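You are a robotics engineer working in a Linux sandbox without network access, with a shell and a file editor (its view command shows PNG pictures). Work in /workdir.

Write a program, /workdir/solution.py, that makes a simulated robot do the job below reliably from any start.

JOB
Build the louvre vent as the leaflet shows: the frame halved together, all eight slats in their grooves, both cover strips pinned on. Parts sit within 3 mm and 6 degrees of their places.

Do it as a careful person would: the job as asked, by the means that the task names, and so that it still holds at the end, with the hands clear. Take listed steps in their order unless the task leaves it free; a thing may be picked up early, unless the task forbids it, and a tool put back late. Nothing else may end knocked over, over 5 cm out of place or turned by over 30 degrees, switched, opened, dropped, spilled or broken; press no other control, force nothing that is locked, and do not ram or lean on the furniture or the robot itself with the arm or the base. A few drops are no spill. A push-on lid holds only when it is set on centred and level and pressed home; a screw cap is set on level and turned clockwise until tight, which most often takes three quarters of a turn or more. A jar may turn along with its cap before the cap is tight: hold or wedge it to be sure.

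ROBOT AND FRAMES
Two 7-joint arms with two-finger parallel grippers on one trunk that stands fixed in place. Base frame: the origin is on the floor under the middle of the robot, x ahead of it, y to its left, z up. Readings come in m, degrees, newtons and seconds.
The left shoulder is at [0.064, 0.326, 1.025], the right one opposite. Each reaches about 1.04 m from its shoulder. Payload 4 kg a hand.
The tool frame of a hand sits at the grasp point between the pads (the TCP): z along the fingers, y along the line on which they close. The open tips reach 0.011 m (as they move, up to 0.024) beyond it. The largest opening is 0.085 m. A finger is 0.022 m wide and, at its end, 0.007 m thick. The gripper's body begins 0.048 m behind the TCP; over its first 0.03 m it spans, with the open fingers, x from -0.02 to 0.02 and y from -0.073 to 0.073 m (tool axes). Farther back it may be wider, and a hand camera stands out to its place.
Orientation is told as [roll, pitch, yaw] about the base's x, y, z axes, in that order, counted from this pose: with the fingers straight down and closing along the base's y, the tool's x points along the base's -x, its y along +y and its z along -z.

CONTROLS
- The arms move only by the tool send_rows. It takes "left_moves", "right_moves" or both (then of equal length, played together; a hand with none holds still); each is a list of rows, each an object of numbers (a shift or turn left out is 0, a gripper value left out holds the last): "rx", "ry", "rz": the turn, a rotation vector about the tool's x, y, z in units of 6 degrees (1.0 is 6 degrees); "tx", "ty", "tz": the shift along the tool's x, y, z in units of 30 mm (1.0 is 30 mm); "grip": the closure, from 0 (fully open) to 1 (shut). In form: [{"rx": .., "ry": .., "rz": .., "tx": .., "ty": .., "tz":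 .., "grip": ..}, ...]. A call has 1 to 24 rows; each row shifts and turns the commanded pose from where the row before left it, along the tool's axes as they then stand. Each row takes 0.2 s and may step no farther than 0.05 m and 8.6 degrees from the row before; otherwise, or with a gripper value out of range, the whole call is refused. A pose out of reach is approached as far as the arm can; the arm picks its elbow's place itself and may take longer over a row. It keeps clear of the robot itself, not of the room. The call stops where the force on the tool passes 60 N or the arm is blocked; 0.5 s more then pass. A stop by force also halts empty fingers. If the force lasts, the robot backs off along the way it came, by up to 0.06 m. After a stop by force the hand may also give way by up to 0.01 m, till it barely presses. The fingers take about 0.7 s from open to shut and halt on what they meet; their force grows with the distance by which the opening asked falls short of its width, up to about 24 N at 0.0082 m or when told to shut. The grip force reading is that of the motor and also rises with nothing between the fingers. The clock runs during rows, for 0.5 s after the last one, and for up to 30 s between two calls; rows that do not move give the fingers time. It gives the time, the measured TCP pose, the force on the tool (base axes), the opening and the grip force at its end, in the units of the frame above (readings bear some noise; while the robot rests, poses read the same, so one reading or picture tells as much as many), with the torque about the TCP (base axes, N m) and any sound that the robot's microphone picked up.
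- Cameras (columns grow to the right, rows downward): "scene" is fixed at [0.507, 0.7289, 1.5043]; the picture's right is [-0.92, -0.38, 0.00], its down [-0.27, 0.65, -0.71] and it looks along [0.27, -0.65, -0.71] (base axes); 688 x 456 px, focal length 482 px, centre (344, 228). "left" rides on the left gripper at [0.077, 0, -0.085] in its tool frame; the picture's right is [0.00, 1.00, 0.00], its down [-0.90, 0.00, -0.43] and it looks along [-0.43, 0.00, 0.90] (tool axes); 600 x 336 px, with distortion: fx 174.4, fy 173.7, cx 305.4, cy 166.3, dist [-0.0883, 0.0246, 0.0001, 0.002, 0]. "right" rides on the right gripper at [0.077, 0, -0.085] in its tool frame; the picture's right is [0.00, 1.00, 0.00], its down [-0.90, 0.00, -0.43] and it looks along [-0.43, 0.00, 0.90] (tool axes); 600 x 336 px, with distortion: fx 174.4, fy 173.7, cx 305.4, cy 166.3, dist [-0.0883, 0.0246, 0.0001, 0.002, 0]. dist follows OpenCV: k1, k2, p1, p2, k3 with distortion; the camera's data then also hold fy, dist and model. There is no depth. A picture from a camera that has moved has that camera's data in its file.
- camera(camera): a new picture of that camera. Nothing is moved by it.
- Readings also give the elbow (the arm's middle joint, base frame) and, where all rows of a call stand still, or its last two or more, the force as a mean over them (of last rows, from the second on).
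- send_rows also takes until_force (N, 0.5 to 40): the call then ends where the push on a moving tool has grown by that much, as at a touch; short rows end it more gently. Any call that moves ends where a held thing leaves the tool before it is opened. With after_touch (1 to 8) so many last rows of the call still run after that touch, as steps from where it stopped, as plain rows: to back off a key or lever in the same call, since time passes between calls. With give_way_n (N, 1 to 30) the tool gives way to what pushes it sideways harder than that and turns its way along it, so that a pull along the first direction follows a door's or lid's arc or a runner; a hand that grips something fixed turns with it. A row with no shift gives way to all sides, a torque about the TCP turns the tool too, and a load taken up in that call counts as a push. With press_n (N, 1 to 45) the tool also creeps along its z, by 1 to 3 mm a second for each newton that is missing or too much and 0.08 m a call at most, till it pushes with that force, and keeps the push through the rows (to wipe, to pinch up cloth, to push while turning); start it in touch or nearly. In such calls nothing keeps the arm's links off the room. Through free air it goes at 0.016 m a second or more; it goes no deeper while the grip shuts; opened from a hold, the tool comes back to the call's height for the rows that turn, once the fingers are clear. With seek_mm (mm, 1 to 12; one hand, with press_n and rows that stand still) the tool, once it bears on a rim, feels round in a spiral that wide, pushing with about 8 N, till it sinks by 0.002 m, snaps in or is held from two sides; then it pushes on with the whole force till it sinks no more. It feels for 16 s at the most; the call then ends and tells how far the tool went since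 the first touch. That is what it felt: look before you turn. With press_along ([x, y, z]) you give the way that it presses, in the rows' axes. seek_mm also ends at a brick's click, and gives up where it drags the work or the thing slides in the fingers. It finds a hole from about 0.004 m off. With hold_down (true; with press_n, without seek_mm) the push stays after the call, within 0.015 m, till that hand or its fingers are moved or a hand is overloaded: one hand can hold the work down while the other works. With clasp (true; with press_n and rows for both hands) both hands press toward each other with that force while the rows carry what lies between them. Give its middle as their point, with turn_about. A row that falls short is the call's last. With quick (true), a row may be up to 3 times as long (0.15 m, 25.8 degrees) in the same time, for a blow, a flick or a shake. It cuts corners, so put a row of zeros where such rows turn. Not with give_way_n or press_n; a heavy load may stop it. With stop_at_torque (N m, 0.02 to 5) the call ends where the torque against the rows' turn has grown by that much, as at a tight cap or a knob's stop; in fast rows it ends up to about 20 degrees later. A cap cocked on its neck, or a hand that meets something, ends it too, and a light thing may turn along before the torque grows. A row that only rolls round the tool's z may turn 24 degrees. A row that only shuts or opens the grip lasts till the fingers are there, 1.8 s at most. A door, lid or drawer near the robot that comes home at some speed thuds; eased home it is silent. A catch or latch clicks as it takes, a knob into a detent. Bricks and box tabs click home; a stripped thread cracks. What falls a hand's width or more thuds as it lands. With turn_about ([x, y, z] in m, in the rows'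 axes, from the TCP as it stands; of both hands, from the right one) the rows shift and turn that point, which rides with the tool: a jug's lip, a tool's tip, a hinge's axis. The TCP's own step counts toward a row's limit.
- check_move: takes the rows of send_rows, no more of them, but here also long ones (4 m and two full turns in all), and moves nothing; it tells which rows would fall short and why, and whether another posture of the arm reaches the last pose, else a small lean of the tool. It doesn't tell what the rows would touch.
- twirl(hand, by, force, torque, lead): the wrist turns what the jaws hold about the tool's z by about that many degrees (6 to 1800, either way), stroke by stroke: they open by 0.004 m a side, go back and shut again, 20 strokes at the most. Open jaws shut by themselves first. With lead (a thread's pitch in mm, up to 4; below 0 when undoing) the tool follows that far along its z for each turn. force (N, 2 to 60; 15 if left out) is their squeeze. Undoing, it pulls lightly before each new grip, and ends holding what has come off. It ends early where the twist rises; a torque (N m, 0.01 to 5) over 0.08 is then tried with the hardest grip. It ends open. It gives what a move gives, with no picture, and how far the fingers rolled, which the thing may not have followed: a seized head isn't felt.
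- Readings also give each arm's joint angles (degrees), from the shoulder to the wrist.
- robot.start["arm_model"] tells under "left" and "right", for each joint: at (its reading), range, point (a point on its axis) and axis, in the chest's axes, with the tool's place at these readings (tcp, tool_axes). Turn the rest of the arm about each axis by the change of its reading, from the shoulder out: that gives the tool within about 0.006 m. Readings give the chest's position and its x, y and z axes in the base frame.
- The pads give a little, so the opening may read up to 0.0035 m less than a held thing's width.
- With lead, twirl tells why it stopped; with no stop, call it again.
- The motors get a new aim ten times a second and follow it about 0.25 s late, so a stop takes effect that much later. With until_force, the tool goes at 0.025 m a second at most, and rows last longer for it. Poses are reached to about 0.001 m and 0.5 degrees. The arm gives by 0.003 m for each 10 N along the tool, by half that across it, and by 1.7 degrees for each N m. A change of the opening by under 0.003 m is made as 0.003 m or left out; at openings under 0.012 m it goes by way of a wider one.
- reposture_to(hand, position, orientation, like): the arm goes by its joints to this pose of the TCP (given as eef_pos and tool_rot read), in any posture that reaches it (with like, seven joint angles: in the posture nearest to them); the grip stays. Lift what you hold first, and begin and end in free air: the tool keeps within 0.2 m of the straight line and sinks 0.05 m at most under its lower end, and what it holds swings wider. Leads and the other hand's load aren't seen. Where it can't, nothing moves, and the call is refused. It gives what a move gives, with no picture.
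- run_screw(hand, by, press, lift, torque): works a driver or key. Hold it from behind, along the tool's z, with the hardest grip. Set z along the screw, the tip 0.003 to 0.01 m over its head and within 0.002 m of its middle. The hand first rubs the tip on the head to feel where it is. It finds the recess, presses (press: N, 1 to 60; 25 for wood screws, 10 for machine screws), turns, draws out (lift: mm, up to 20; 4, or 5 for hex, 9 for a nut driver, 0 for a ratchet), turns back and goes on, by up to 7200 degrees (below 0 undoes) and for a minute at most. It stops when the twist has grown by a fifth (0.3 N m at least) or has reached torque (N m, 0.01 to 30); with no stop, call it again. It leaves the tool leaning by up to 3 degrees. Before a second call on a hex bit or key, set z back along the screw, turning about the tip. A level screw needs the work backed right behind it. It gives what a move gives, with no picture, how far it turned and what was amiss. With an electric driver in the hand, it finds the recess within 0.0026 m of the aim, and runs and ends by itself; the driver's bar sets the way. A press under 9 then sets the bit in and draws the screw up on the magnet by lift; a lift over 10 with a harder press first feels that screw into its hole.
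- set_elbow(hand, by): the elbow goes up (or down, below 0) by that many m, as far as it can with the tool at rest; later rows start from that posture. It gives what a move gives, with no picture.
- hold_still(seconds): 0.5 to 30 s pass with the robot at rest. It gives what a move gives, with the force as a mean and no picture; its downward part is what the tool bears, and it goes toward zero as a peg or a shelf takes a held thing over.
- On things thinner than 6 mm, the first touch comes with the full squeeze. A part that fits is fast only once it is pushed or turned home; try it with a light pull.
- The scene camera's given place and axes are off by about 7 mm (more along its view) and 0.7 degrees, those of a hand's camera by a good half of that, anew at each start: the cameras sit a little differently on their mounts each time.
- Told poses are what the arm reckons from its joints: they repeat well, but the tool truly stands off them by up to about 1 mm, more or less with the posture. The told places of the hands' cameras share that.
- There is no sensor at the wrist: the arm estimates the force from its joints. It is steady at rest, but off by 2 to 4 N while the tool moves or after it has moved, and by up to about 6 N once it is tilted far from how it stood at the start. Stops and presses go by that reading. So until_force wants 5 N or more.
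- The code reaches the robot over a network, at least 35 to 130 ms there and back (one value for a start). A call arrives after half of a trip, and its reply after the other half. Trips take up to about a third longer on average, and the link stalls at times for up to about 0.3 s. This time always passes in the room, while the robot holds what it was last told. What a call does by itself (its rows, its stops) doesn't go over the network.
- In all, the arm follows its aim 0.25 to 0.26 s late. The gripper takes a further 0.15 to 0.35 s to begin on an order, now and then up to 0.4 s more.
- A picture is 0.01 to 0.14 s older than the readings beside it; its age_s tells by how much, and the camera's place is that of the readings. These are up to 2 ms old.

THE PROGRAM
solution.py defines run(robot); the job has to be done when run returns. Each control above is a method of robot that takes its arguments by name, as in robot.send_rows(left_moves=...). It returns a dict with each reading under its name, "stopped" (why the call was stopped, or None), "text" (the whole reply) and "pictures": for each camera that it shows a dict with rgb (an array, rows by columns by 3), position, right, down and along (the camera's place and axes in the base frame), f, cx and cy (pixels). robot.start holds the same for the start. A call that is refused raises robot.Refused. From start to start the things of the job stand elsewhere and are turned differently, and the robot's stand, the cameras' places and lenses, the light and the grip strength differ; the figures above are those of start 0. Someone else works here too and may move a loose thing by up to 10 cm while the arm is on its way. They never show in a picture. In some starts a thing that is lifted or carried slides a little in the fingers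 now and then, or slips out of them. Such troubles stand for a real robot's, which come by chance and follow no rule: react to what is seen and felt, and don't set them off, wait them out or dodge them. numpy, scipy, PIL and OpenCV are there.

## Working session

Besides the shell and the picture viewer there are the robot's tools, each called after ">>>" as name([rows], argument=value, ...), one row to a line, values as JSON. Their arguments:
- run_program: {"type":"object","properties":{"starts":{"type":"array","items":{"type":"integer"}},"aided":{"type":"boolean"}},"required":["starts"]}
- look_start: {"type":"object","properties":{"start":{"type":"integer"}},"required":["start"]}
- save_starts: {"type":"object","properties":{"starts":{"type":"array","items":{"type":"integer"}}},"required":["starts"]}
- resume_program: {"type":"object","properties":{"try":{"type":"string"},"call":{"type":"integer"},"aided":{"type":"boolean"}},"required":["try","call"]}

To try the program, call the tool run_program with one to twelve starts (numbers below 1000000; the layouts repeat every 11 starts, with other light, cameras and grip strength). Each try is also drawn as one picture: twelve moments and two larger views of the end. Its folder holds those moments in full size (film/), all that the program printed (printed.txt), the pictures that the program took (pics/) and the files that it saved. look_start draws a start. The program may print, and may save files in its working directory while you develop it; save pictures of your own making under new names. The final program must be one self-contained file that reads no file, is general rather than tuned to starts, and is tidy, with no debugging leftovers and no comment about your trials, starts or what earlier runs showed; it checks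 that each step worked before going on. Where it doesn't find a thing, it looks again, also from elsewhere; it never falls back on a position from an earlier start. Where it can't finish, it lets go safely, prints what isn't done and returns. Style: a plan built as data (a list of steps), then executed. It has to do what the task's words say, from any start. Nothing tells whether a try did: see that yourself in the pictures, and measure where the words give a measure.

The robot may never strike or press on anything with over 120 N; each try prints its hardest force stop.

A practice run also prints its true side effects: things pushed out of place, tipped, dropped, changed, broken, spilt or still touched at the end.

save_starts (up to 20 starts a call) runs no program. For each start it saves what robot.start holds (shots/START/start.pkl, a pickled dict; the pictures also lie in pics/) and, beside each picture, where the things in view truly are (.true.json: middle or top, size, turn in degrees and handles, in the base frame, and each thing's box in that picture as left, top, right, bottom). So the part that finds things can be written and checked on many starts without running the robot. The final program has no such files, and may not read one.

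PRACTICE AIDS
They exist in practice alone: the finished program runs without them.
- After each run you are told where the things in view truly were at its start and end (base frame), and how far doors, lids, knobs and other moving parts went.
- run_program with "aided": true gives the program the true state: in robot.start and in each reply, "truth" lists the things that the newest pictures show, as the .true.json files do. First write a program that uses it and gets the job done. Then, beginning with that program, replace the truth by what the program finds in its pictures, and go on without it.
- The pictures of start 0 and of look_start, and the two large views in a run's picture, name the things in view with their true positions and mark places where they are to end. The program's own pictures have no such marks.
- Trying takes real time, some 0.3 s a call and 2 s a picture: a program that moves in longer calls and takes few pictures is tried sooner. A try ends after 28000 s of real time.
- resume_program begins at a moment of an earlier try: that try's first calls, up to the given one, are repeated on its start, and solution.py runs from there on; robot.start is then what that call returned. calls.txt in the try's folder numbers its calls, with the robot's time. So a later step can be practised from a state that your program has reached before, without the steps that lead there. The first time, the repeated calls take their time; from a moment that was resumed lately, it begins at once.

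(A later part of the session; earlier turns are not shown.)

```bash
cd /workdir && sed -n 1,420p solution.py
```

```text
"""Builds the louvre vent: halved frame, eight slats, two cover strips, four pins.

Lengths are in mm and angles in degrees. Poses are 4x4 matrices. In the vent's own axes X runs from
the near side to the far side, Y along the sides to the left and Z up.
"""
import functools
import itertools
from collections import namedtuple

import cv2
import numpy as np
from scipy.spatial import KDTree
from scipy.spatial.transform import Rotation


# ---------------------------------------------------------------- poses

def shift(x=0.0, y=0.0, z=0.0):
    pose = np.eye(4)
    pose[:3, 3] = x, y, z
    return pose


def turn(axis, degrees):
    pose = np.eye(4)
    pose[:3, :3] = Rotation.from_euler(axis, degrees, degrees=True).as_matrix()
    return pose


def twist(vector):
    """The pose of a shift (mm) and a rotation vector (degrees)."""
    pose = shift(*vector[:3])
    pose[:3, :3] = Rotation.from_rotvec(vector[3:], degrees=True).as_matrix()
    return pose


def untwist(pose):
    return np.r_[pose[:3, 3], Rotation.from_matrix(pose[:3, :3]).as_rotvec(degrees=True)]


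def blend(start, end, share):
    pose = start @ twist(share * untwist(inv(start) @ end) * [0, 0, 0, 1, 1, 1])
    pose[:3, 3] += share * (end - start)[:3, 3]
    return pose


def carry(pose, points):
    return np.asarray(points, float) @ pose[:3, :3].T + pose[:3, 3]


def heading(pose):
    return np.degrees(np.arctan2(pose[1, 0], pose[0, 0]))


def tilt(pose):
    return np.degrees(np.arccos(np.clip(pose[2, 2], -1, 1)))


inv = np.linalg.inv
norm = np.linalg.norm
UP = np.array([0.0, 0.0, 1.0])
DOWN = np.diag([-1.0, 1.0, -1.0, 1.0])


def stance(yaw=0.0, lean=0.0, roll=0.0):
    """A tool orientation; a lean about the closing axis lowers the camera's side of the hand."""
    return turn('z', yaw) @ turn('x', roll) @ turn('y', -lean) @ DOWN


class Trouble(Exception):
    """A step did not work as planned."""


# ---------------------------------------------------------------- parts

HEIGHT = 44.0                   # of the frame
JOINT_X, JOINT_Y = 80.0, 140.0  # the four halving joints and pin holes
NOTCH = 20.6
HEAD = 16.0                     # of a pin, across
SLANT = 35.0
SLAT_ROW = 29.0 * (np.arange(8) - 3.5)
PIN_ROW = 38.0 * (np.arange(4) - 1.5)
MOUTH = -13.87                  # Y from a seated slat's middle to the middle of its groove's mouth
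RACK_FLOOR, BLOCK_FLOOR = 7.5, 10.0
RED, YELLOW = np.array([1.0, -0.6, 0.0]), np.array([0.0, 1.0, -0.3])  # channel mixes that show each wood


def line(start, end, inward=(0, 0, 0), spacing=4.0):
    """Samples of an edge as rows of point, tangent and, where it rims a bright face, the way into that face."""
    start, way = np.array(start, float), np.subtract(end, start)
    count = max(2, round(norm(way) / spacing))
    margin = min(2.5 / norm(way), 0.38)
    return [[start + share * way, way / norm(way), inward] for share in np.linspace(margin, 1 - margin, count)]


def outline(corners, z):
    """The rim of a top face whose corners are given anticlockwise."""
    samples = []
    for (x0, y0), (x1, y1) in zip(corners, corners[1:] + corners[:1]):
        length = np.hypot(x1 - x0, y1 - y0)
        samples += line((x0, y0, z), (x1, y1, z), ((y0 - y1) / length, (x1 - x0) / length, 0), min(6, length / 8 + 1.5))
    return samples


def rectangle(x, y0, y1):
    return [(-x, y0), (x, y0), (x, y1), (-x, y1)]


def butts(x, y, height):
    """The upright and the top edges of a bar's two end faces."""
    return [sample for end in (-x, x) for sample in line((end, -y, height), (end, y, height), spacing=y / 4)
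            + line((end, -y, 0), (end, -y, height)) + line((end, y, 0), (end, y, height))]


def compass(count):
    angles = np.arange(count) * 2 * np.pi / count
    return np.c_[np.cos(angles), np.sin(angles), 0 * angles]


def hole(x, y, z, radius):
    return [[(x, y, z) + radius * out, np.cross(UP, out), out] for out in compass(12)]


def box_skin(boxes):
    """Samples of the boxes' outer faces and edges: rows of point, two normals (alike on a face) and area or length."""
    rows = []
    for low, high in boxes:
        counts = np.maximum(np.round((high - low) / 10), 1)
        inner = [low[k] + (np.arange(counts[k]) + 0.5) * (high - low)[k] / counts[k] for k in range(3)]
        for signs in itertools.product((-1, 0, 1), repeat=3):
            normals = np.diag(signs)[np.nonzero(signs)]
            if len(normals) in (1, 2):
                size = np.prod(((high - low) / counts)[np.equal(signs, 0)])
                points = itertools.product(*[(inner[k], [high[k]], [low[k]])[sign] for k, sign in enumerate(signs)])
                rows += [[*point, *normals[0], *normals[-1], size] for point in points]
    rows = np.array(rows)
    point, a, b = rows[:, :3], rows[:, 3:6], rows[:, 6:9]
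    inside = lambda spot: ((boxes[:, 0] < spot[:, None]) & (spot[:, None] < boxes[:, 1])).all(2).any(1)
    return rows[~inside(point + 0.2 * a - 0.1 * b) & ~inside(point + 0.2 * b - 0.1 * a)]


def round_skin(profile):
    """The same for a turned part with a profile of radii and heights. Its faces count for more, as they are small."""
    rows, ways = [], compass(24)
    for start, end in zip(np.array(profile), np.array(profile[1:])):
        count = int(norm(end - start) / 6.5) + 1
        (rise, flare), length = (end - start)[::-1] / norm(end - start), norm(end - start) / count
        normals = rise * ways - flare * UP
        for (radius, z), index in itertools.product(np.linspace(start, end, 2 * count + 1)[1::2], range(0, 24, 2)):
            point = radius * ways[index] + z * UP
            rows.append([*point, *normals[index], *normals[index], 2 * length * radius])
            rows += [[*point, *normals[index - 1], *normals[index + 1], length]] * bool(rise)
    return np.array(rows)


def moved_skin(pose, skin):
    return np.c_[carry(pose, skin[:, :3]), skin[:, 3:6] @ pose[:3, :3].T, skin[:, 6:9] @ pose[:3, :3].T, skin[:, 9]]


class Shape:
    """What a part looks like; its origin is in the middle of its underside.

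    tint is log(red / green) and log(green / blue), less the table's. flips names the axes about which half a turn
    leaves it the same. axes lies in its middle, with X along its length.
    """

    def __init__(self, size, colour, tint, edges=(), boxes=None, in_hand=(), flips='', skin=None, holes=()):
        self.size, self.colour, self.tint, self.holes = np.array(size, float), colour, tint, holes
        self.edges, self.held_edges = np.reshape(edges, (-1, 3, 3)), np.reshape([*edges, *in_hand], (-1, 3, 3))
        bounds = self.size / 2 * [(-1, -1, 0), (1, 1, 2)]
        self.boxes, self.corners = np.array(boxes or [bounds], float), list(itertools.product(*bounds.T))
        self.hull = list(itertools.product(*(np.linspace(a, b, int((b - a) / 45) + 2) for a, b in bounds.T)))
        self.skin = box_skin(self.boxes) if skin is None else skin
        middle = shift(z=self.size[2] / 2)
        self.axes = middle @ (np.eye(4), turn('z', 90), turn('y', 90))[self.size.argmax()]
        self.flips = [np.eye(4)] + [middle @ turn(axis, 180) @ inv(middle) for axis in flips]


RED_WOOD, PALE_WOOD = (0.2, 0.135), (0.03, 0.17)


def side_shape(inner):
    """A side whose grooves open towards inner * X."""
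    a, b = JOINT_Y - NOTCH / 2, JOINT_Y + NOTCH / 2
    mouth = 4.3 / np.cos(np.radians(SLANT))
    grooves = [corner for y in SLAT_ROW + MOUTH
               for corner in ((10, y - mouth), (3, y - mouth), (3, y + mouth), (10, y + mouth))]
    top = [(inner * x, y) for x, y in [(-10, -a), (10, -a)] + grooves + [(10, a), (-10, a)]][::inner]
    edges = outline(top, HEIGHT) + outline(rectangle(10, b, 164), HEIGHT) + outline(rectangle(10, -164, -b), HEIGHT)
    spans = (-164, -b, 44), (-b, -a, 22), (-a, a, 44), (a, b, 22), (b, 164, 44)
    return Shape((20, 328, HEIGHT), RED, RED_WOOD, edges, [[(-10, y0, 0), (10, y1, z)] for y0, y1, z in spans])


def end_shape():
    a, b = JOINT_X - NOTCH / 2, JOINT_X + NOTCH / 2
    edges = outline(rectangle(104, -10, 10), HEIGHT) + hole(JOINT_X, 0, HEIGHT, 4.2) + hole(-JOINT_X, 0, HEIGHT, 4.2)
    spans = (-104, -b, 0), (-b, -a, 22), (-a, a, 0), (a, b, 22), (b, 104, 0)
    boxes = [[(x0, -10, z), (x1, 10, HEIGHT)] for x0, x1, z in spans]
    return Shape((208, 20, HEIGHT), RED, RED_WOOD, edges, boxes, butts(104, 10, HEIGHT), 'z',
                 holes=[(-JOINT_X, 0), (JOINT_X, 0)])


def pin_shape():
    """In the hand, which closes along its Y, the camera sees the shank's flanks and the rim of its tip."""
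    flanks = [sample for side in (-3.6, 3.6) for sample in line((0, side, 1), (0, side, 18), spacing=2)]
    tip = [[2.6 * out, np.cross(UP, out), 0 * UP] for out in compass(24) if abs(out[0]) > 0.8]
    return Shape((16, 16, 38), YELLOW, (-0.04, 0.27), (), [[(-7, -7, 26), (7, 7, 38)], [(-3, -3, 0), (3, 3, 26)]],
                 flanks + tip, skin=round_skin([(2.6, 0), (3.75, 3), (3.75, 26), (8, 26), (8, 34.5), (5, 38), (0, 38)]))


FAR_SIDE, NEAR_SIDE, END, PIN = side_shape(-1), side_shape(1), end_shape(), pin_shape()
STRIP = Shape((26, 328, 12), YELLOW, PALE_WOOD,
              outline(rectangle(13, -164, 164), 12) + hole(0, JOINT_Y, 12, 4.3) + hole(0, -JOINT_Y, 12, 4.3),
              flips='xyz', holes=[(0, -JOINT_Y), (0, JOINT_Y)])
SLAT = Shape((152, 8, 42), YELLOW, (-0.03, 0.17), outline(rectangle(76, -4, 4), 42), flips='xyz')
BLOCK = Shape((48, 152, 20), YELLOW, PALE_WOOD, outline(rectangle(24, -76, 76), 20), holes=[(0, y) for y in PIN_ROW])
RACK = Shape((96, 236, 22), RED, (0.12, 0.12), boxes=[[(-48, -118, 0), (48, 118, RACK_FLOOR)]] + [
    [(-48, max(y - 10, -118), 0), (48, min(y + 10, 118), 22)] for y in 29.0 * np.arange(-4, 5)])
FRAME = Shape((208, 328, HEIGHT), RED, RED_WOOD)
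LEAFLET = Shape((200, 430, 270), None, (0, 0),  # it leans back from its foot
                boxes=[[(15 * k - 100, -215, 45 * k), (100, 215, 45 * k + 45)] for k in range(6)], skin=())
SEAT = shift(z=24.2) @ turn('x', SLANT) @ shift(z=-21)  # of a slat, from a bar that spans the sides at its middle


class Part:
    def __init__(self, name, shape, pose=None):
        self.name, self.shape, self.pose = name, shape, pose
        self.base = None     # the part that it moves with
        self.astray = False  # it has to be searched for
        self.upset = False   # it was found lying so that the usual grasp won't do
        self.misses = 0      # how often it has missed its joint
        self.fumbles = 0     # how often the fingers have failed to catch it


def move_with_riders(base, pose, parts):
    for part in parts:
        if part.base is base:
            part.pose = pose @ inv(base.pose) @ part.pose
    base.pose = pose


def clearance(shape, pose, other):
    """The gap on the table between a shape at a pose and another part; below zero where they overlap."""
    grid = [np.linspace(-size / 2, size / 2, int(size / 10) + 2) for size in shape.size[:2]]
    points = carry(inv(other.pose) @ pose, list(itertools.product(*grid, [0])))
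    outside = abs(points[:, :2]) - other.shape.size[:2] / 2
    return (norm(np.maximum(outside, 0), axis=1) + np.minimum(outside.max(1), 0)).min()


def gaps(points, parts, table):
    """How far each point is from the table and the parts, up to 10 mm; below zero inside them."""
    least = np.minimum(points[:, 2] - table, 10)
    for part in parts:
        local = carry(inv(part.pose), points)
        near = (abs(local - part.shape.axes[:3, 3]) < part.shape.size / 2 + 10).all(1)
        if near.any():
            spots, boxes = local[near, None], part.shape.boxes
            gap = np.maximum(boxes[:, 0] - spots, spots - boxes[:, 1]).max(2).min(1)
            for centre in part.shape.holes:
                gap = np.maximum(gap, 4.5 - norm(local[near, :2] - centre, axis=1))
            least[near] = np.minimum(least[near], gap)
    return least


# ---------------------------------------------------------------- seeing

def finger_reach(width):
    """How far the finger tips stand beyond the tool's origin at an opening."""
    return 57.15 * np.sqrt(1 - (width / 114.3 - 0.103) ** 2) - 32.85


def gripper_outline(width):
    """The gripper as convex pieces, each a list of corners in the tool's axes."""
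    pad, tip = width / 2, finger_reach(width)
    pieces = [(11, [(pad, tip), (pad + 7, tip), (pad + 7, tip - 38), (pad, tip - 38)]),
              (7, [(pad, tip - 7), (pad + 14, tip - 7), (pad + 14, tip - 50), (pad, tip - 50)]),
              (19, [(pad + 1, tip - 41), (pad + 14, tip - 41), (20, -80), (6, -80)]),
              (14, [(pad + 8, tip - 43), (pad + 30, tip - 43), (72, -88), (20, -88)]),
              (19, [(0, -54), (22, -60), (45, -85), (0, -90)])]
    return [[(x, side * y, z) for x in (-half, half) for y, z in corners]
            for half, corners in pieces for side in (-1, 1)]


class View:
    """A picture from a hand's camera."""

    def __init__(self, hand, picture):
        self.hand, self.tool, self.lens = hand, hand.pose, picture
        self.held = [Part('', hand.load.shape, hand.load.pose)] if hand.load else []
        self.image = cv2.GaussianBlur(picture['rgb'].astype(np.float32), (0, 0), 0.6)
        self.told = shift(*hand.pose[:3, 3])
        self.told[:3, :3] = camera_axes(picture)
        self.warp = np.eye(4)  # from the table's coordinates to those that the arm reckons in here
        self.free = np.full(self.image.shape[:2], 255, np.uint8)
        for piece in gripper_outline(hand.width):
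            points = [np.add(a, b) / 2 for a, b in itertools.combinations_with_replacement(piece, 2)]
            pixels = self.project(carry(inv(self.camera) @ self.tool, points))
            cv2.fillConvexPoly(self.free, cv2.convexHull(pixels.astype(np.int32)), 0)
        self.free = cv2.erode(self.free, np.ones((2 * hand.margin + 1,) * 2, np.uint8))
        self.free = cv2.erode(self.free, np.ones((7, 7), np.uint8), borderValue=0)

    @property
    def camera(self):
        return self.told @ self.hand.eye

    def project(self, points):
        k1, k2, p1, p2, k3 = self.lens['dist']
        depth = np.maximum(points[..., 2], 0.35 * norm(points, axis=-1))
        x, y = points[..., 0] / depth, points[..., 1] / depth
        r = x * x + y * y
        scale = 1 + r * (k1 + r * (k2 + r * k3))
        return np.stack([self.lens['f'] * (x * scale + 2 * p1 * x * y + p2 * (r + 2 * x * x)) + self.lens['cx'],
                         self.lens['fy'] * (y * scale + p1 * (r + 2 * y * y) + 2 * p2 * x * y) + self.lens['cy']], -1)

    def shows(self, pixels):
        return sample(self.free, pixels) == 255


def camera_axes(picture):
    return Rotation.from_matrix(np.array([picture['right'], picture['down'], picture['along']]).T).as_matrix()


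def sample(image, pixels):
    grid = np.atleast_2d(pixels[..., 0]).astype(np.float32), np.atleast_2d(pixels[..., 1]).astype(np.float32)
    return cv2.remap(image, *grid, cv2.INTER_LINEAR).reshape(pixels.shape[:-1] + image.shape[2:])


def placed(view, part):
    """The part's pose as the view's arm reckons it."""
    return part.pose if part is view.hand.load else view.warp @ part.pose


def shown_edges(view, part):
    return part.shape.held_edges if part is view.hand.load else part.shape.edges


def hidden(view, points, parts):
    """Which of the points lie behind one of the parts."""
    covered = np.zeros(len(points), bool)
    for part in parts:
        into = inv(placed(view, part))
        start = carry(into, points)
        way = carry(into, view.camera[:3, 3]) - start + 1e-9
        for low, high in part.shape.boxes:
            a, b = (low + 0.5 - start) / way, (high - 0.5 - start) / way
            covered |= np.maximum(np.minimum(a, b).max(1), 0) < np.minimum(np.maximum(a, b).min(1), 1)
    return covered


COARSEST = 0.33  # pixels to a mm; where a face shows smaller than this, its edges run together


class Match:
    """The edges of a part that a view should show, and where the picture has them."""

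    def __init__(self, view, part, parts, reach):
        self.view, self.part = view, part
        edges, pose = shown_edges(view, part), placed(view, part)
        to_camera = inv(view.camera) @ pose
        points = carry(to_camera, edges[:, 0])
        pixels = view.project(points)
        along, inward = (view.project(points + edges[:, k] @ to_camera[:3, :3].T) - pixels for k in (1, 2))
        length, signed = norm(along, axis=1) + 1e-9, edges[:, 2].any(1)
        along /= length[:, None]
        normal = along[:, ::-1] * (1, -1)
        breadth = np.where(signed, (normal * inward).sum(1), 1)
        keep = view.shows(pixels) & (norm(points, axis=1) < 420) & (np.minimum(length, abs(breadth)) > COARSEST)
        keep[keep] = ~hidden(view, carry(pose, edges[keep, 0]), parts)
        self.edges, self.signed, pixels, along = edges[keep], signed[keep], pixels[keep], along[keep]
        if not keep.any():
            return
        self.normal = (normal * np.sign(breadth)[:, None])[keep]
        steps = np.arange(-reach - 1.5, reach + 1.51, 0.5)
        spots = pixels[:, None] + steps[:, None] * self.normal[:, None]
        profile = np.mean([sample(view.image, spots + k * along[:, None]) for k in (-0.8, 0, 0.8)], 0)
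        slope = profile[:, 4:] - profile[:, :-4]
        slope = np.where(self.signed[:, None], slope @ part.shape.colour, 0.6 * norm(slope, axis=2))
        steps, rows = steps[2:-2], np.arange(len(pixels))
        peaks = (slope[:, 1:-1] >= slope[:, :-2]) & (slope[:, 1:-1] > slope[:, 2:])
        best = (peaks * slope[:, 1:-1] / (1 + (steps[1:-1] / reach) ** 2)).argmax(1)
        before, top, after = (slope[rows, best + k] for k in range(3))
        offset = steps[best + 1] + 0.25 * (before - after) / np.minimum(before - 2 * top + after, -1e-6)
        self.weight = peaks[rows, best] * np.clip(top / 10 - 0.5, 0, 1) * view.shows(spots[rows, best + 3])
        self.seen = pixels + np.clip(offset, -reach, reach)[:, None] * self.normal

    def misfit(self):
        """Pixel errors, the points in the camera's axes and how the errors grow as the points move."""
        points = carry(inv(self.view.camera) @ placed(self.view, self.part), self.edges[:, 0])
        error = lambda moved: ((self.view.project(moved) - self.seen) * self.normal).sum(1)
        errors = error(points)
        return errors, points, np.stack([error(points + 0.01 * step) - errors for step in np.eye(3)], 1) / 0.01


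# How freely a pose may change in a fit: along X, Y and Z and about them.
UNKNOWN = (30, 30, 0.01, 0.01, 0.01, 10)
STANDING = (3, 3, 0.01, 0.01, 0.01, 1.5)
LAID = (1, 1, 0.01, 0.01, 0.01, 0.4)
RESTING = (0.5, 0.5, 0.01, 0.01, 0.01, 0.08)
STILL = (0.1, 0.1, 0.01, 0.01, 0.01, 0.03)
RACKING = (0.1, 0.6, 0.01, 0.01, 0.01, 0.03)
JOINTED = (0.3, 0.4, 0.01, 0.01, 0.01, 0.3)
GROOVED = (1, 0.3, 3, 0.5, 2, 0.3)
IN_HAND = {SLAT: (0.01, 0.4, 4, 0.01, 0.01, 0.01), PIN: (3, 0.7, 0.3, 0.01, 0.01, 0.01)}  # little of these shows
WARP = (0.4, 0.4, 0.4, 0.1, 0.1, 0.1)
EYE = (5, 5, 5, 0.7, 0.7, 0.7)


def fit(views, loose, parts, reaches=(6, 4, 2.5, 2), calibrate=False):
    """Moves parts, views and, if asked, the cameras' mounts until the parts' edges lie on those in the pictures.

    loose maps each part to be fitted to its freedom; parts are all that may hide something.
    Returns for each loose part how many of its lengthwise and crosswise edge samples were found and were in view.
    """
    hands = list({view.hand: None for view in views}) if calibrate else []
    slots = {thing: slice(6 * i, 6 * i + 6) for i, thing in enumerate([*loose, *views, *hands])}
    spread = np.r_[np.ravel([*loose.values()] + [WARP] * len(views) + [EYE] * len(hands)), 0.3]
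    total = np.zeros(len(spread))  # the last entry is how far bright faces bloom, in pixels
    for reach in reaches:
        matches = [Match(view, part, parts, reach) for view in views for part in loose if len(shown_edges(view, part))]
        matches = [match for match in matches if len(match.edges)]
```

```bash
cd /workdir && sed -n 420,900p solution.py
```

```text
        matches = [match for match in matches if len(match.edges)]
        blocks, errors, weights = [np.zeros((0, len(spread)))], [[]], [[]]
        for match in matches:
            view, part = match.view, match.part
            error, points, gradient = match.misfit()
            block = np.zeros((len(error), len(spread)))
            movers = [(thing, placed(view, thing), 1) for thing in (part, part.base) if thing in loose]
            movers += [(view.hand, view.camera, -1)] * calibrate
            movers += [(view, view.camera, 1)] * (part is not view.hand.load)
            for thing, frame, sign in movers:
                into = inv(frame) @ view.camera
                pull = sign * gradient @ into[:3, :3].T
                block[:, slots[thing]] = np.c_[pull, np.radians(np.cross(carry(into, points), pull))]
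            block[:, -1] = -1.0 * match.signed
            blocks.append(block)
            errors.append(error + block[:, -1] * total[-1])
            weights.append(match.weight)
        jacobian, errors, weights = np.vstack(blocks), np.concatenate(errors), np.concatenate(weights)
        step = np.zeros(len(spread))
        for scale in reach * np.geomspace(0.6, 0.2, 8):
            trust = jacobian.T * weights / (1 + ((errors + jacobian @ step) / scale) ** 2) / max(0.5, scale) ** 2
            step = -np.linalg.solve(trust @ jacobian + np.diag(spread ** -2.0), trust @ errors + total / spread ** 2)
        total += step
        for part in loose:
            move_with_riders(part, part.pose @ twist(step[slots[part]]), parts)
        for view in views:
            view.warp = view.camera @ twist(step[slots[view]]) @ inv(view.camera) @ view.warp
        for hand in hands:
            hand.eye = hand.eye @ twist(step[slots[hand]])
    tally = {part: np.zeros((2, 2)) for part in loose}
    for match in matches:
        error, _, gradient = match.misfit()
        good = (match.weight > 0.3) & (abs(error) < np.maximum(1.0, 0.9 * norm(gradient, axis=1)))
        lengthwise = abs(match.edges[:, 1, match.part.shape.size.argmax()]) > 0.75
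        tally[match.part] += [[(good & group).sum(), group.sum()] for group in (lengthwise, ~lengthwise)]
    return tally


def confirmed(tally):
    (long_found, long_shown), (cross_found, cross_shown) = tally
    return long_found >= max(6, 0.6 * long_shown) and cross_found + 1 >= 0.45 * cross_shown


# ---------------------------------------------------------------- finding parts that stand upright

CELL = 2.0
AREA = (470, 1050, -600, 600)  # the part of the table that is searched: x from, x to, y from, y to


def top_view(views, z):
    """The plane at height z in colours relative to the table's, and which cells of it were seen."""
    x, y = np.meshgrid(np.arange(*AREA[:2], CELL), np.arange(*AREA[2:], CELL), indexing='ij')
    plane = np.stack([x, y, np.full_like(x, z)], -1)
    total, weights = np.zeros((*x.shape, 3)), np.full(x.shape, 1e-12)
    for view in views:
        points = carry(inv(view.camera), plane)
        pixels = view.project(points)
        steep = (view.camera[2, 3] - z) / norm(points, axis=-1)
        weight = view.shows(pixels) * (steep > 0.45) * steep ** 8
        colours = sample(view.image, pixels)
        table = (weight > 0) & (x > 530) & (x < 830) & (abs(y) < 520)
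        if table.any():
            total += weight[..., None] * colours / np.median(colours[table], 0)
            weights += weight
    return (total / weights[..., None]).astype(np.float32), (weights > 1e-9).astype(np.float32)


def find_bars(views, shape, z, row=(0,), headings=range(-45, 46, 3)):
    """Poses at which the shape's top, or a row of them side by side, shows at height z, the likeliest first."""
    colours, seen = top_view(views, z)
    soft = cv2.blur(colours, (3, 3))
    tinted = (soft[..., 0] > 1.09 * soft[..., 1]) == (shape.colour is RED)
    layers = (colours @ shape.colour / shape.colour.sum()).astype(np.float32), seen, tinted.astype(np.float32)
    long = shape.size[:2].argmax()
    length, half = shape.size[long], shape.size[1 - long] / 2 / CELL
    spots = np.arange(-(length // 2 // CELL) - 12, length // 2 // CELL + 13) * CELL
    solid = np.any([(low[long] < spots) & (spots < high[long])
                    for low, high in shape.boxes if high[2] == shape.size[2]], 0)
    side = int(np.hypot(*seen.shape))
    along = lambda image, kernel: cv2.filter2D(image, -1, (kernel / kernel.sum())[:, None],
                                               borderType=cv2.BORDER_CONSTANT)
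    best, best_heading = np.zeros(seen.shape, np.float32), np.zeros(seen.shape)
    for angle in headings:
        warp = cv2.getRotationMatrix2D((seen.shape[1] / 2, seen.shape[0] / 2), -angle - 90 * long, 1)
        warp[:, 2] += (side - seen.shape[1]) / 2, (side - seen.shape[0]) / 2
        image, known, tint = (cv2.blur(cv2.warpAffine(layer, warp, (side, side)), (3, 3)) for layer in layers)
        inner, outer = max(round(half - 3), 0), round(half + 3)
        rise = np.minimum(*(np.roll(image, way * inner, 1) - np.roll(image, way * outer, 1) for way in (-1, 1)))
        known = (cv2.blur(known, (2 * outer + 1, 1)) > 0.99).astype(np.float32)
        bar = known * tint * np.tanh(np.maximum(rise, 0) / 0.3)
        score = along(bar, solid) / np.maximum(along(known, solid), 0.85) - 0.4 * along(bar, ~solid)
        score = np.mean([np.roll(score, round(offset / CELL), 1) for offset in row], 0)
        score = cv2.warpAffine(score, warp, seen.shape[::-1], flags=cv2.WARP_INVERSE_MAP | cv2.INTER_LINEAR)
        best_heading[score > best] = angle
        best = np.maximum(best, score)
    peaks = np.argwhere((best == cv2.dilate(best, np.ones((9, 9)))) & (best > 0.3))
    return [shift(AREA[0] + CELL * i, AREA[2] + CELL * j, z - shape.size[2]) @ turn('z', best_heading[i, j])
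            for i, j in sorted(peaks, key=lambda peak: -best[tuple(peak)])]


def find_leaflet(views, z):
    """The leaflet's pose, or None if it isn't near; its paper is much brighter and bluer than the table."""
    colours, _ = top_view(views, z)
    paper = (colours[..., 2] > np.maximum(1.6, colours[..., 0])).astype(np.float32)
    grid = np.stack(np.meshgrid(*[CELL * np.arange(-110, 111)] * 2, 0, indexing='ij'), -1)[:, :, 0]
    best, pose = 0.4, None
    for angle in range(-30, 31, 2):
        behind, along, _ = np.moveaxis(carry(turn('z', -angle), grid), 2, 0)
        foot = np.sign(behind) * (abs(behind) < 12) * (abs(along) < 210)
        _, score, _, (j, i) = cv2.minMaxLoc(cv2.filter2D(paper, -1, foot / (foot > 0).sum()))
        if score > best:
            best, pose = score, shift(AREA[0] + CELL * i, AREA[2] + CELL * j, z) @ turn('z', angle) @ shift(100)
    return pose


def table_edge(views, z):
    """The x at which the table begins in front of the robot; the floor and the table's trim are bluer than its top."""
    colours, seen = top_view(views, z)
    band = slice(int((-200 - AREA[2]) / CELL), int((200 - AREA[2]) / CELL))
    off = (colours[:70, band, 2] > 1.2 * colours[:70, band, 0]) | (seen[:70, band] == 0)
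    return AREA[0] + CELL * (np.nonzero(np.r_[1, off.mean(1)] > 0.3)[0].max())


# ---------------------------------------------------------------- finding a part however it lies

def cast(view, parts, table):
    """For each pixel: how far its ray runs, where it ends, and on which face (three to a part, -1 for the table)."""
    lens, (rows, columns) = view.lens, view.free.shape
    pixels = np.dstack(np.meshgrid(np.arange(columns), np.arange(rows))).reshape(-1, 1, 2).astype(np.float32)
    matrix = np.array([[lens['f'], 0, lens['cx']], [0, lens['fy'], lens['cy']], [0, 0, 1]])
    camera = inv(view.warp) @ view.camera
    slopes = cv2.undistortPoints(pixels, matrix, np.array(lens['dist']))[:, 0]
    rays = np.c_[slopes, np.ones(len(pixels))] @ camera[:3, :3].T
    rays /= norm(rays, axis=1, keepdims=True)
    far, face = (table - camera[2, 3]) / np.minimum(rays[:, 2], -1e-3), np.full(len(rays), -1)
    for index, part in enumerate(parts):
        start, way = carry(inv(part.pose), camera[:3, 3])[:, None], (rays @ part.pose[:3, :3] + 1e-9).T.copy()
        for low, high in part.shape.boxes:
            a, b = (low[:, None] - start) / way, (high[:, None] - start) / way
            enter = np.minimum(a, b)
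            depth = enter.max(0)
            hit = (depth > 0) & (depth < np.maximum(a, b).min(0)) & (depth < far - 1e-3)
            far[hit], face[hit] = depth[hit], 3 * index + enter[:, hit].argmax(0)
    ends = camera[:3, 3] + far[:, None] * rays
    return far.reshape(rows, columns), ends.reshape(rows, columns, 3), face.reshape(rows, columns)


class Clues:
    """What in a view speaks for a missing part: its colour and edges where the known parts don't explain them."""

    def __init__(self, view, shape, known, table):
        self.view, known = view, known + view.held
        far, ends, face = cast(view, known, table)
        printed = np.array([part.shape is LEAFLET for part in known] + [False])[face // 3]
        self.far = np.where((view.free > 0) & ~printed, far, 0)
        logs = np.log(cv2.GaussianBlur(view.image, (0, 0), 0.7) + 4)
        bare = (view.free > 0) & (face < 0) & (abs(ends[..., :2] - (740, 0)) < (200, 520)).all(2)
        logs -= np.median(logs[bare], 0) if bare.any() else np.median(logs, (0, 1))
        tint = logs[..., :2] - logs[..., 1:]
        expected = np.array([part.shape.tint for part in known] + [(0, 0)])[face // 3]
        dx, dy = (cv2.Sobel(np.dstack([logs[..., 1], 2.5 * tint]), -1, k, 1 - k) / 8 for k in (1, 0))
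        grain = np.dstack([(dx * dx - dy * dy).sum(2), (2 * dx * dy).sum(2)])  # edges by twice their direction
        power = norm(grain, axis=2)
        grain *= (power / (cv2.dilate(power, np.ones((3, 3))) + 0.03 ** 2) ** 2)[..., None]
        colour = np.tanh((np.square(tint - expected).sum(2) - np.square(tint - shape.tint).sum(2)) / 0.012)
        if shape is PIN:  # it is bright, unlike the yellow shade between slats, and too slim to have plain faces
            colour = np.maximum(np.minimum(colour, 3 * logs[..., 1] + 1), -0.3)
        else:
            colour -= 0.6 * norm(grain, axis=2)
        explained = cv2.morphologyEx((face + 1).astype(np.uint8), cv2.MORPH_GRADIENT, np.ones((3, 3))) > 0
        self.layers = np.dstack([colour, grain * np.where(explained, 0.3, 1)[..., None]])
        self.maps = None

    def soften(self, blur):
        soft = cv2.GaussianBlur(self.layers, (0, 0), blur) * (1, 0.5 + blur, 0.5 + blur)
        self.maps = np.dstack([self.far, soft]).astype(np.float32)

    def colour_at(self, points):
        points = carry(inv(self.view.camera) @ self.view.warp, points)
        far, colour = sample(self.maps[..., :2], self.view.project(points).reshape(1000, -1, 2)).reshape(-1, 2).T
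        return colour * (norm(points, axis=1) < far + 8)

    def score(self, poses, skin):
        """How much speaks for the skin at each pose, and how much would at the best."""
        into, skin = (inv(self.view.camera) @ self.view.warp @ poses).astype(np.float32), skin.astype(np.float32)
        turned = lambda vectors: vectors @ into[:, :3, :3].transpose(0, 2, 1)
        points = turned(skin[:, :3]) + into[:, None, :3, 3]
        distance, pixels = norm(points, axis=2), self.view.project(points)
        a, b = (-(turned(skin[:, k:k + 3]) * points).sum(2) / distance for k in (3, 6))
        far, colour, cosine, sine = np.moveaxis(sample(self.maps, pixels), 2, 0)
        tangent = np.cross(skin[:, 3:6], skin[:, 6:9])
        edge = tangent.any(1)
        rounded = edge & (norm(tangent, axis=1) < 0.9)  # such edges show only as outlines
        weight = np.where(rounded, a * b < 0, np.maximum(a, b) > 0) * (distance < far + 4) * skin[:, 9]
        dx, dy = np.moveaxis(self.view.project(points[:, edge] + turned(tangent[edge])) - pixels[:, edge], 2, 0)
        weight[:, ~edge] *= 0.12 * a[:, ~edge]
        weight[:, edge] *= np.hypot(dx, dy) / norm(tangent[edge], axis=1)
        aligned = (dy * dy - dx * dx) * cosine[:, edge] - 2 * dx * dy * sine[:, edge]
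        colour[:, edge] = aligned / (dx * dx + dy * dy + 1e-9) - 0.2
        return (weight * colour).sum(1), weight.sum(1)


def laden_shape(base, riders):
    """What a part and those that ride on it show from above."""
    members = [base] * (base.shape is not FRAME) + riders
    skin = np.vstack([moved_skin(part.pose, part.shape.skin) for part in members])
    skin = skin[(np.maximum(skin[:, 5], skin[:, 8]) > 0.7) & (gaps(skin[:, :3] + 3 * UP, members, 0) > 0)]
    tint = np.mean(list({part.shape.tint for part in members}), 0)
    return Shape(base.shape.size, None, tint, skin=moved_skin(inv(base.pose), skin))


def guess_poses(shape, spots, table, upright, rng):
    """Random ways for the shape to lie at the spots, as poses of its middle axes."""
    count = len(spots)
    plain = rng.random((3, count)) < [[0.5], [0.8], [0.4]]
    angles = np.c_[np.where(plain[0], 90 * rng.integers(4, size=count), rng.uniform(0, 360, count)),
                   rng.normal(0, np.where(plain[1], 6, 15)), rng.uniform(0, 360, count)]
    poses = np.tile(np.eye(4), (count, 1, 1))
    poses[:, :3, :3] = Rotation.from_euler('xyz', angles * ((0, 0, 1) if upright else 1), degrees=True).as_matrix()
    poses[:, :2, 3] = spots
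    half = abs(shape.size @ shape.axes[:3, :3]) / 2
    poses[:, 2, 3] = table + abs(poses[:, 2, :3]) @ half + np.where(plain[2] | upright, 0, rng.uniform(0, 56, count))
    return poses


def guess_pin_poses(clues, spots, table, rng):
    """Random ways for a pin to lie, as poses of its head, at those spots and heights that have its colour."""
    heads = np.c_[spots.repeat(4, 0), table + rng.uniform(6, 85, 4 * len(spots))]
    likely = heads[np.argsort(-sum(clue.colour_at(heads) for clue in clues))[:1500]]
    poses = np.tile(np.eye(4), (60000, 1, 1))
    poses[:, :3, :3] = Rotation.from_quat(rng.normal(size=(len(poses), 4))).as_matrix()
    poses[:, :3, 3] = rng.normal(rng.choice(likely, len(poses)), 1.5)
    return poses


def search(views, shape, known, table, spots, rng, upright=False):
    """The likeliest pose of a shape about the spots, and the share of what could speak for it that does."""
    clues = [Clues(view, shape, known, table) for view in views]
    pivot = shift(z=13 * (shape is PIN)) @ shape.axes
    skin = moved_skin(inv(pivot), shape.skin)
    some = lambda count: skin[rng.permutation(len(skin))[:count]]

    def rate(poses, rows, solid=False):
        batches = np.array_split(poses, len(poses) // 2000 + 1)
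        scores = np.concatenate([sum(clue.score(batch, rows)[0] for clue in clues) for batch in batches])
        if solid:
            points = rows[:, :3] @ poses[:, :3, :3].transpose(0, 2, 1) + poses[:, None, :3, 3]
            gap = gaps(points.reshape(-1, 3), known, table).reshape(len(poses), -1)
            scores -= 0.05 * len(clues) * np.clip(-0.7 - gap, 0, 5) @ rows[:, 9]
            if shape is PIN:  # its shank shows little, so it matters that it rests on something
                scores -= 0.05 * abs(scores) * np.maximum(gap.min(1) - 2, 0)
        return scores

    stride = np.array([8, 4, 0, 0, 0, 2] if upright else [4, 4, 4, 0, 12, 12] if shape is PIN else [8, 4, 4, 12, 3, 3])
    for clue in clues:
        clue.soften(4)
    poses = (guess_pin_poses(clues, spots, table, rng) if shape is PIN
             else guess_poses(shape, spots, table, upright, rng))
    in_holes = [part.pose @ shift(*centre, part.shape.size[2] - depth) @ pivot
                for part in known for centre in part.shape.holes for depth in range(2, 27) if shape is PIN]
    poses = poses[np.argsort(-rate(poses, some(40)))[:4000]]
    for blur, keep, tries, step in ((4, 120, 12, 1), (2, 30, 25, 0.5), (1, 6, 60, 0.25), (0.6, 2, 120, 0.1)):
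        for clue in clues:
            clue.soften(blur)
        poses, rows, kept = np.array([*poses, *in_holes]), some(round(250 / blur)), []
        for pose in poses[np.argsort(-rate(poses, rows, blur < 4))]:
            if len(kept) < keep and all(abs(pose - other)[:3].dot([20, 20, 20, 1]).max() > 8 * step for other in kept):
                kept.append(pose)
        poses = np.array(kept)
        for _ in range(8):
            size = len(poses), tries, 6
            steps = step * stride * rng.normal(size=size) * rng.choice([0, 0.4, 1.2], size)
            steps[:, 0] = 0
            changes = np.tile(np.eye(4), (len(poses) * tries, 1, 1))
            changes[:, :3, 3] = steps.reshape(-1, 6)[:, :3]
            changes[:, :3, :3] = Rotation.from_rotvec(steps.reshape(-1, 6)[:, 3:], degrees=True).as_matrix()
            trials = np.repeat(poses, tries, 0) @ changes
            scores = rate(trials, rows, blur < 4).reshape(size[:2])
            poses = trials.reshape(-1, tries, 4, 4)[np.arange(len(poses)), scores.argmax(1)]
    best = poses[[scores.max(1).argmax()]]
    found, possible = np.sum([clue.score(best, skin) for clue in clues], 0)[:, 0]
    return best[0] @ inv(pivot), found / (possible + 0.2 * shape.size.sum() * len(clues))


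# ---------------------------------------------------------------- hands

WRIST = 309.0  # from the tool's origin back to the wrist
REACH = 715.0  # from shoulder to wrist, with some to spare
JITTER = np.diag(np.square([0.33] * 3 + [0.16] * 3))  # of the arm about its commanded pose


@functools.lru_cache(None)
def gripper_points(width):
    """Points on the gripper, its camera and the wrist in the tool's axes."""
    points = []
    for index, piece in enumerate(gripper_outline(width)):
        spacing, half, profile = (4.0, 7.0, 10.0)[min(index // 2, 2)], piece[-1][0], np.array(piece[:4])
        for start, end in zip(profile, np.roll(profile, 1, 0)):
            for point in np.linspace(start, end, int(norm(end - start) / spacing) + 1, endpoint=False):
                points += [(x, *point[1:]) for x in np.linspace(-half, half, int(2 * half / spacing) + 2)]
    points += itertools.product(range(50, 101, 12), range(-24, 25, 12), (-74, -94, -114))
    points += [48 * out - z * UP for out in compass(16) for z in range(100, 320, 20)]
    return np.array(points)


class Hand:
    """One arm with its gripper and camera. Goals are given in the table's coordinates."""

    def __init__(self, robot, name):
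        self.robot, self.name, self.side = robot, name, 1 if name == 'left' else -1
        self.load, self.grip = None, None  # the held part and its pose in the tool's axes
        self.warp, self.margin = np.eye(4), 12
        self.read(robot.start, anchor=True)
        picture = robot.start['pictures'][name]
        self.eye = shift(*(1000 * np.array(picture['position']) - self.pose[:3, 3]) @ camera_axes(picture))

    def read(self, reply, anchor=False):
        value = lambda key: np.array(reply[f'{self.name}_{key}'], float)
        self.pose = shift(*1000 * value('eef_pos')) @ turn('xyz', value('tool_rot')) @ DOWN
        self.width, self.force = 1000 * value('width'), value('contact_force')
        if anchor:
            self.aim, self.doubt = self.pose, JITTER
        if self.load:
            self.load.pose = self.pose @ self.grip

    @property
    def at(self):
        """The commanded pose."""
        return inv(self.warp) @ self.aim

    @property
    def load_at(self):
        """Where the held part is."""
        return inv(self.warp) @ self.load.pose

    @property
    def load_points(self):
        return carry(self.grip, self.load.shape.hull) if self.load else ()

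    def stretch(self, tool):
        return norm(carry(tool, (0, 0, -WRIST)) - (60, 330 * self.side, 1025))

    def yaw(self, tool):
        """The heading of the closing axis, counted the way that the wrist can turn."""
        return self.side * ((self.side * np.degrees(np.arctan2(-tool[0, 1], tool[1, 1])) + 70) % 360 - 70)

    def reaches(self, tool):
        return 330 < self.stretch(tool) < REACH and -35 < self.side * self.yaw(tool) < 250

    def rows(self, goals, pace, swing):
        """Rows through the goals, of pace mm and swing degrees at the most, and the pose that they end at."""
        poses = [self.aim]
        for goal in goals:
            start, goal = poses[-1], self.warp @ goal
            way = untwist(inv(start) @ goal)
            count = int(max(norm(way[:3]) / pace, norm(way[3:]) / swing)) + 1
            poses += [blend(start, goal, (index + 1) / count) for index in range(count)]
        return [dict(zip(('tx', 'ty', 'tz', 'rx', 'ry', 'rz'), (untwist(inv(a) @ b) / [30, 30, 30, 6, 6, 6]).tolist()))
                for a, b in zip(poses, poses[1:])], poses[-1]

    def can_follow(self, goals):
        rows, _ = self.rows(goals, 400, 80)
        try:
            return 'every row is in reach' in self.robot.check_move(**{f'{self.name}_moves': rows})['text']
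        except self.robot.Refused:
            return False

    def view(self):
        return View(self, self.robot.camera(camera=self.name)['pictures'][self.name])

    def reposture(self, goal, like):
        angles = Rotation.from_matrix((goal @ DOWN)[:3, :3]).as_euler('xyz', degrees=True)
        self.read(self.robot.reposture_to(hand=self.name, position=(goal[:3, 3] / 1000).tolist(),
                                          orientation=angles.tolist(), like=list(like)), anchor=True)

    def send(self, rows, **options):
        reply = self.robot.send_rows(**{f'{self.name}_moves': rows}, **options)
        self.read(reply, anchor=bool(reply['stopped']) or 'press_n' in options)
        if self.load and (self.width < 3 or 'left the tool' in str(reply['stopped'])):
            part, self.load = self.load, None
            part.astray = True
            raise Trouble(f'the {part.name} slipped out of the fingers')
        return reply['stopped']

    def fingers(self, opening):
        self.send([{'grip': 1 - opening / 85}])

    def take(self, part, grip):
        self.load, self.grip = part, grip
        part.pose, part.base = self.pose @ grip, None

    def release(self, play):
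        """Opens the fingers by so many mm."""
        self.load.pose, self.load = self.load_at, None
        self.fingers(min(self.width + play, 85))

    def move(self, *goals, opening=None, pace=45.0, contact=False, **options):
        """Goes through the goals at pace mm a row. Returns why the arm stopped early, if it did."""
        rows, end = self.rows(goals, pace, 8)
        if opening is not None:
            rows[0]['grip'] = 1 - opening / 85
        for first in range(0, len(rows), 24):
            stopped = self.send(rows[first:first + 24], **options)
            if stopped:
                return stopped
        self.follow(end, contact)
        return None

    def follow(self, aim, contact):
        """Rows add to a commanded pose that is never told, so it is filtered from the readings in free air."""
        back = inv(aim) @ self.aim
        spread = np.kron(np.eye(2), back[:3, :3])
        spread[:3, 3:] = np.radians(np.cross(back[:3, 3], back[:3, :3].T).T)
        self.aim, self.doubt = aim, spread @ self.doubt @ spread.T + 0.02 * JITTER
        if not contact:
            error = untwist(inv(aim) @ self.pose)
            if error @ np.linalg.solve(self.doubt + JITTER, error) > 150:
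                self.aim, self.doubt = self.pose, JITTER
            else:
                gain = self.doubt @ inv(self.doubt + JITTER)
                self.aim, self.doubt = aim @ twist(gain @ error), self.doubt - gain @ self.doubt

    def bring(self, *poses, **options):
        """Moves the held part through the poses."""
        return self.move(*(pose @ inv(self.grip) for pose in poses), **options)

    def short_of(self, goal, way):
        """How far the tool stands short of the goal along a way."""
        return (goal - inv(self.warp) @ self.pose)[:3, 3] @ way / norm(way)

    def ease(self, *poses, lag=2.5):
        """Eases the held part through the poses into a joint. Returns whether it went all the way, but for lag mm."""
        tools = [self.at, *(pose @ inv(self.grip) for pose in poses)]
        stopped = self.move(*tools[1:], pace=2.5, until_force=10, contact=True)
        return not stopped and self.short_of(tools[-1], (tools[-1] - tools[-2])[:3, 3]) < lag

    def rub(self, goal, force):
        """Presses straight down with the force and goes to the goal, or as far under it as that takes."""
        rows, _ = self.rows([goal], norm((goal - self.at)[:3, 3]) / 16, 8)
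        self.send([{'grip': 1}] * 6 + rows, press_n=force, press_along=(-self.aim[2, :3]).tolist())

    def feel(self, goal, step=2.0):
        """Goes to the goal in steps. Returns by how many mm something that it met keeps it short, else 0.

        The arm yields so softly that a touch shows in its lag long before it shows in the force.
        """
        start = self.at
        way = (goal - start)[:3, 3]
        for share in np.linspace(0, 1, int(norm(way) / step) + 2)[1:]:
            aim = blend(start, goal, share)
            if self.move(aim, contact=True) or self.short_of(aim, way) > 1.6:
                return max(self.short_of(goal, way), 0.1)
        return 0.0


# ---------------------------------------------------------------- grasps

def grasp(shape, x, y, depth, yaw, lean):
    """A tool pose in a part's axes with the finger tips that deep under its top."""
    return shift(x, y, shape.size[2] - depth) @ stance(yaw, lean) @ shift(z=-24)


def fingertip(spot, yaw, lean, lowest=True):
    """The tool pose that puts the lowest edge of the shut finger tips at the spot, or else their foremost edge."""
    return spot @ stance(yaw, lean) @ shift(np.copysign(11, -lean if lowest else lean), 0, -24)


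# For a part that stands upright: the grasp and the opening to come with.
USUAL = {END: (grasp(END, -15, 0, 20, 0, 28), 30), SLAT: (grasp(SLAT, -20, 0, 12, 0, 28), 16),
         STRIP: (grasp(STRIP, 0, -12, 5.5, -90, -24), 40), PIN: (grasp(PIN, 0, 0, 11.5, 0, 28), 26)}
SIDE_GRASP = grasp(FAR_SIDE, 0, -20, 24, -90, -24)

# One way to take a part: the tool's pose in its axes before and after the fingers shut, its width and the opening.
Pinch = namedtuple('Pinch', 'merit approach hold width opening')


def slack(grip):
    """The ways, in its own axes, in which a pinched part can slide and turn between the pads."""
    across = abs(grip[1, :3]) > 0.7
    return np.r_[~across, across]
```

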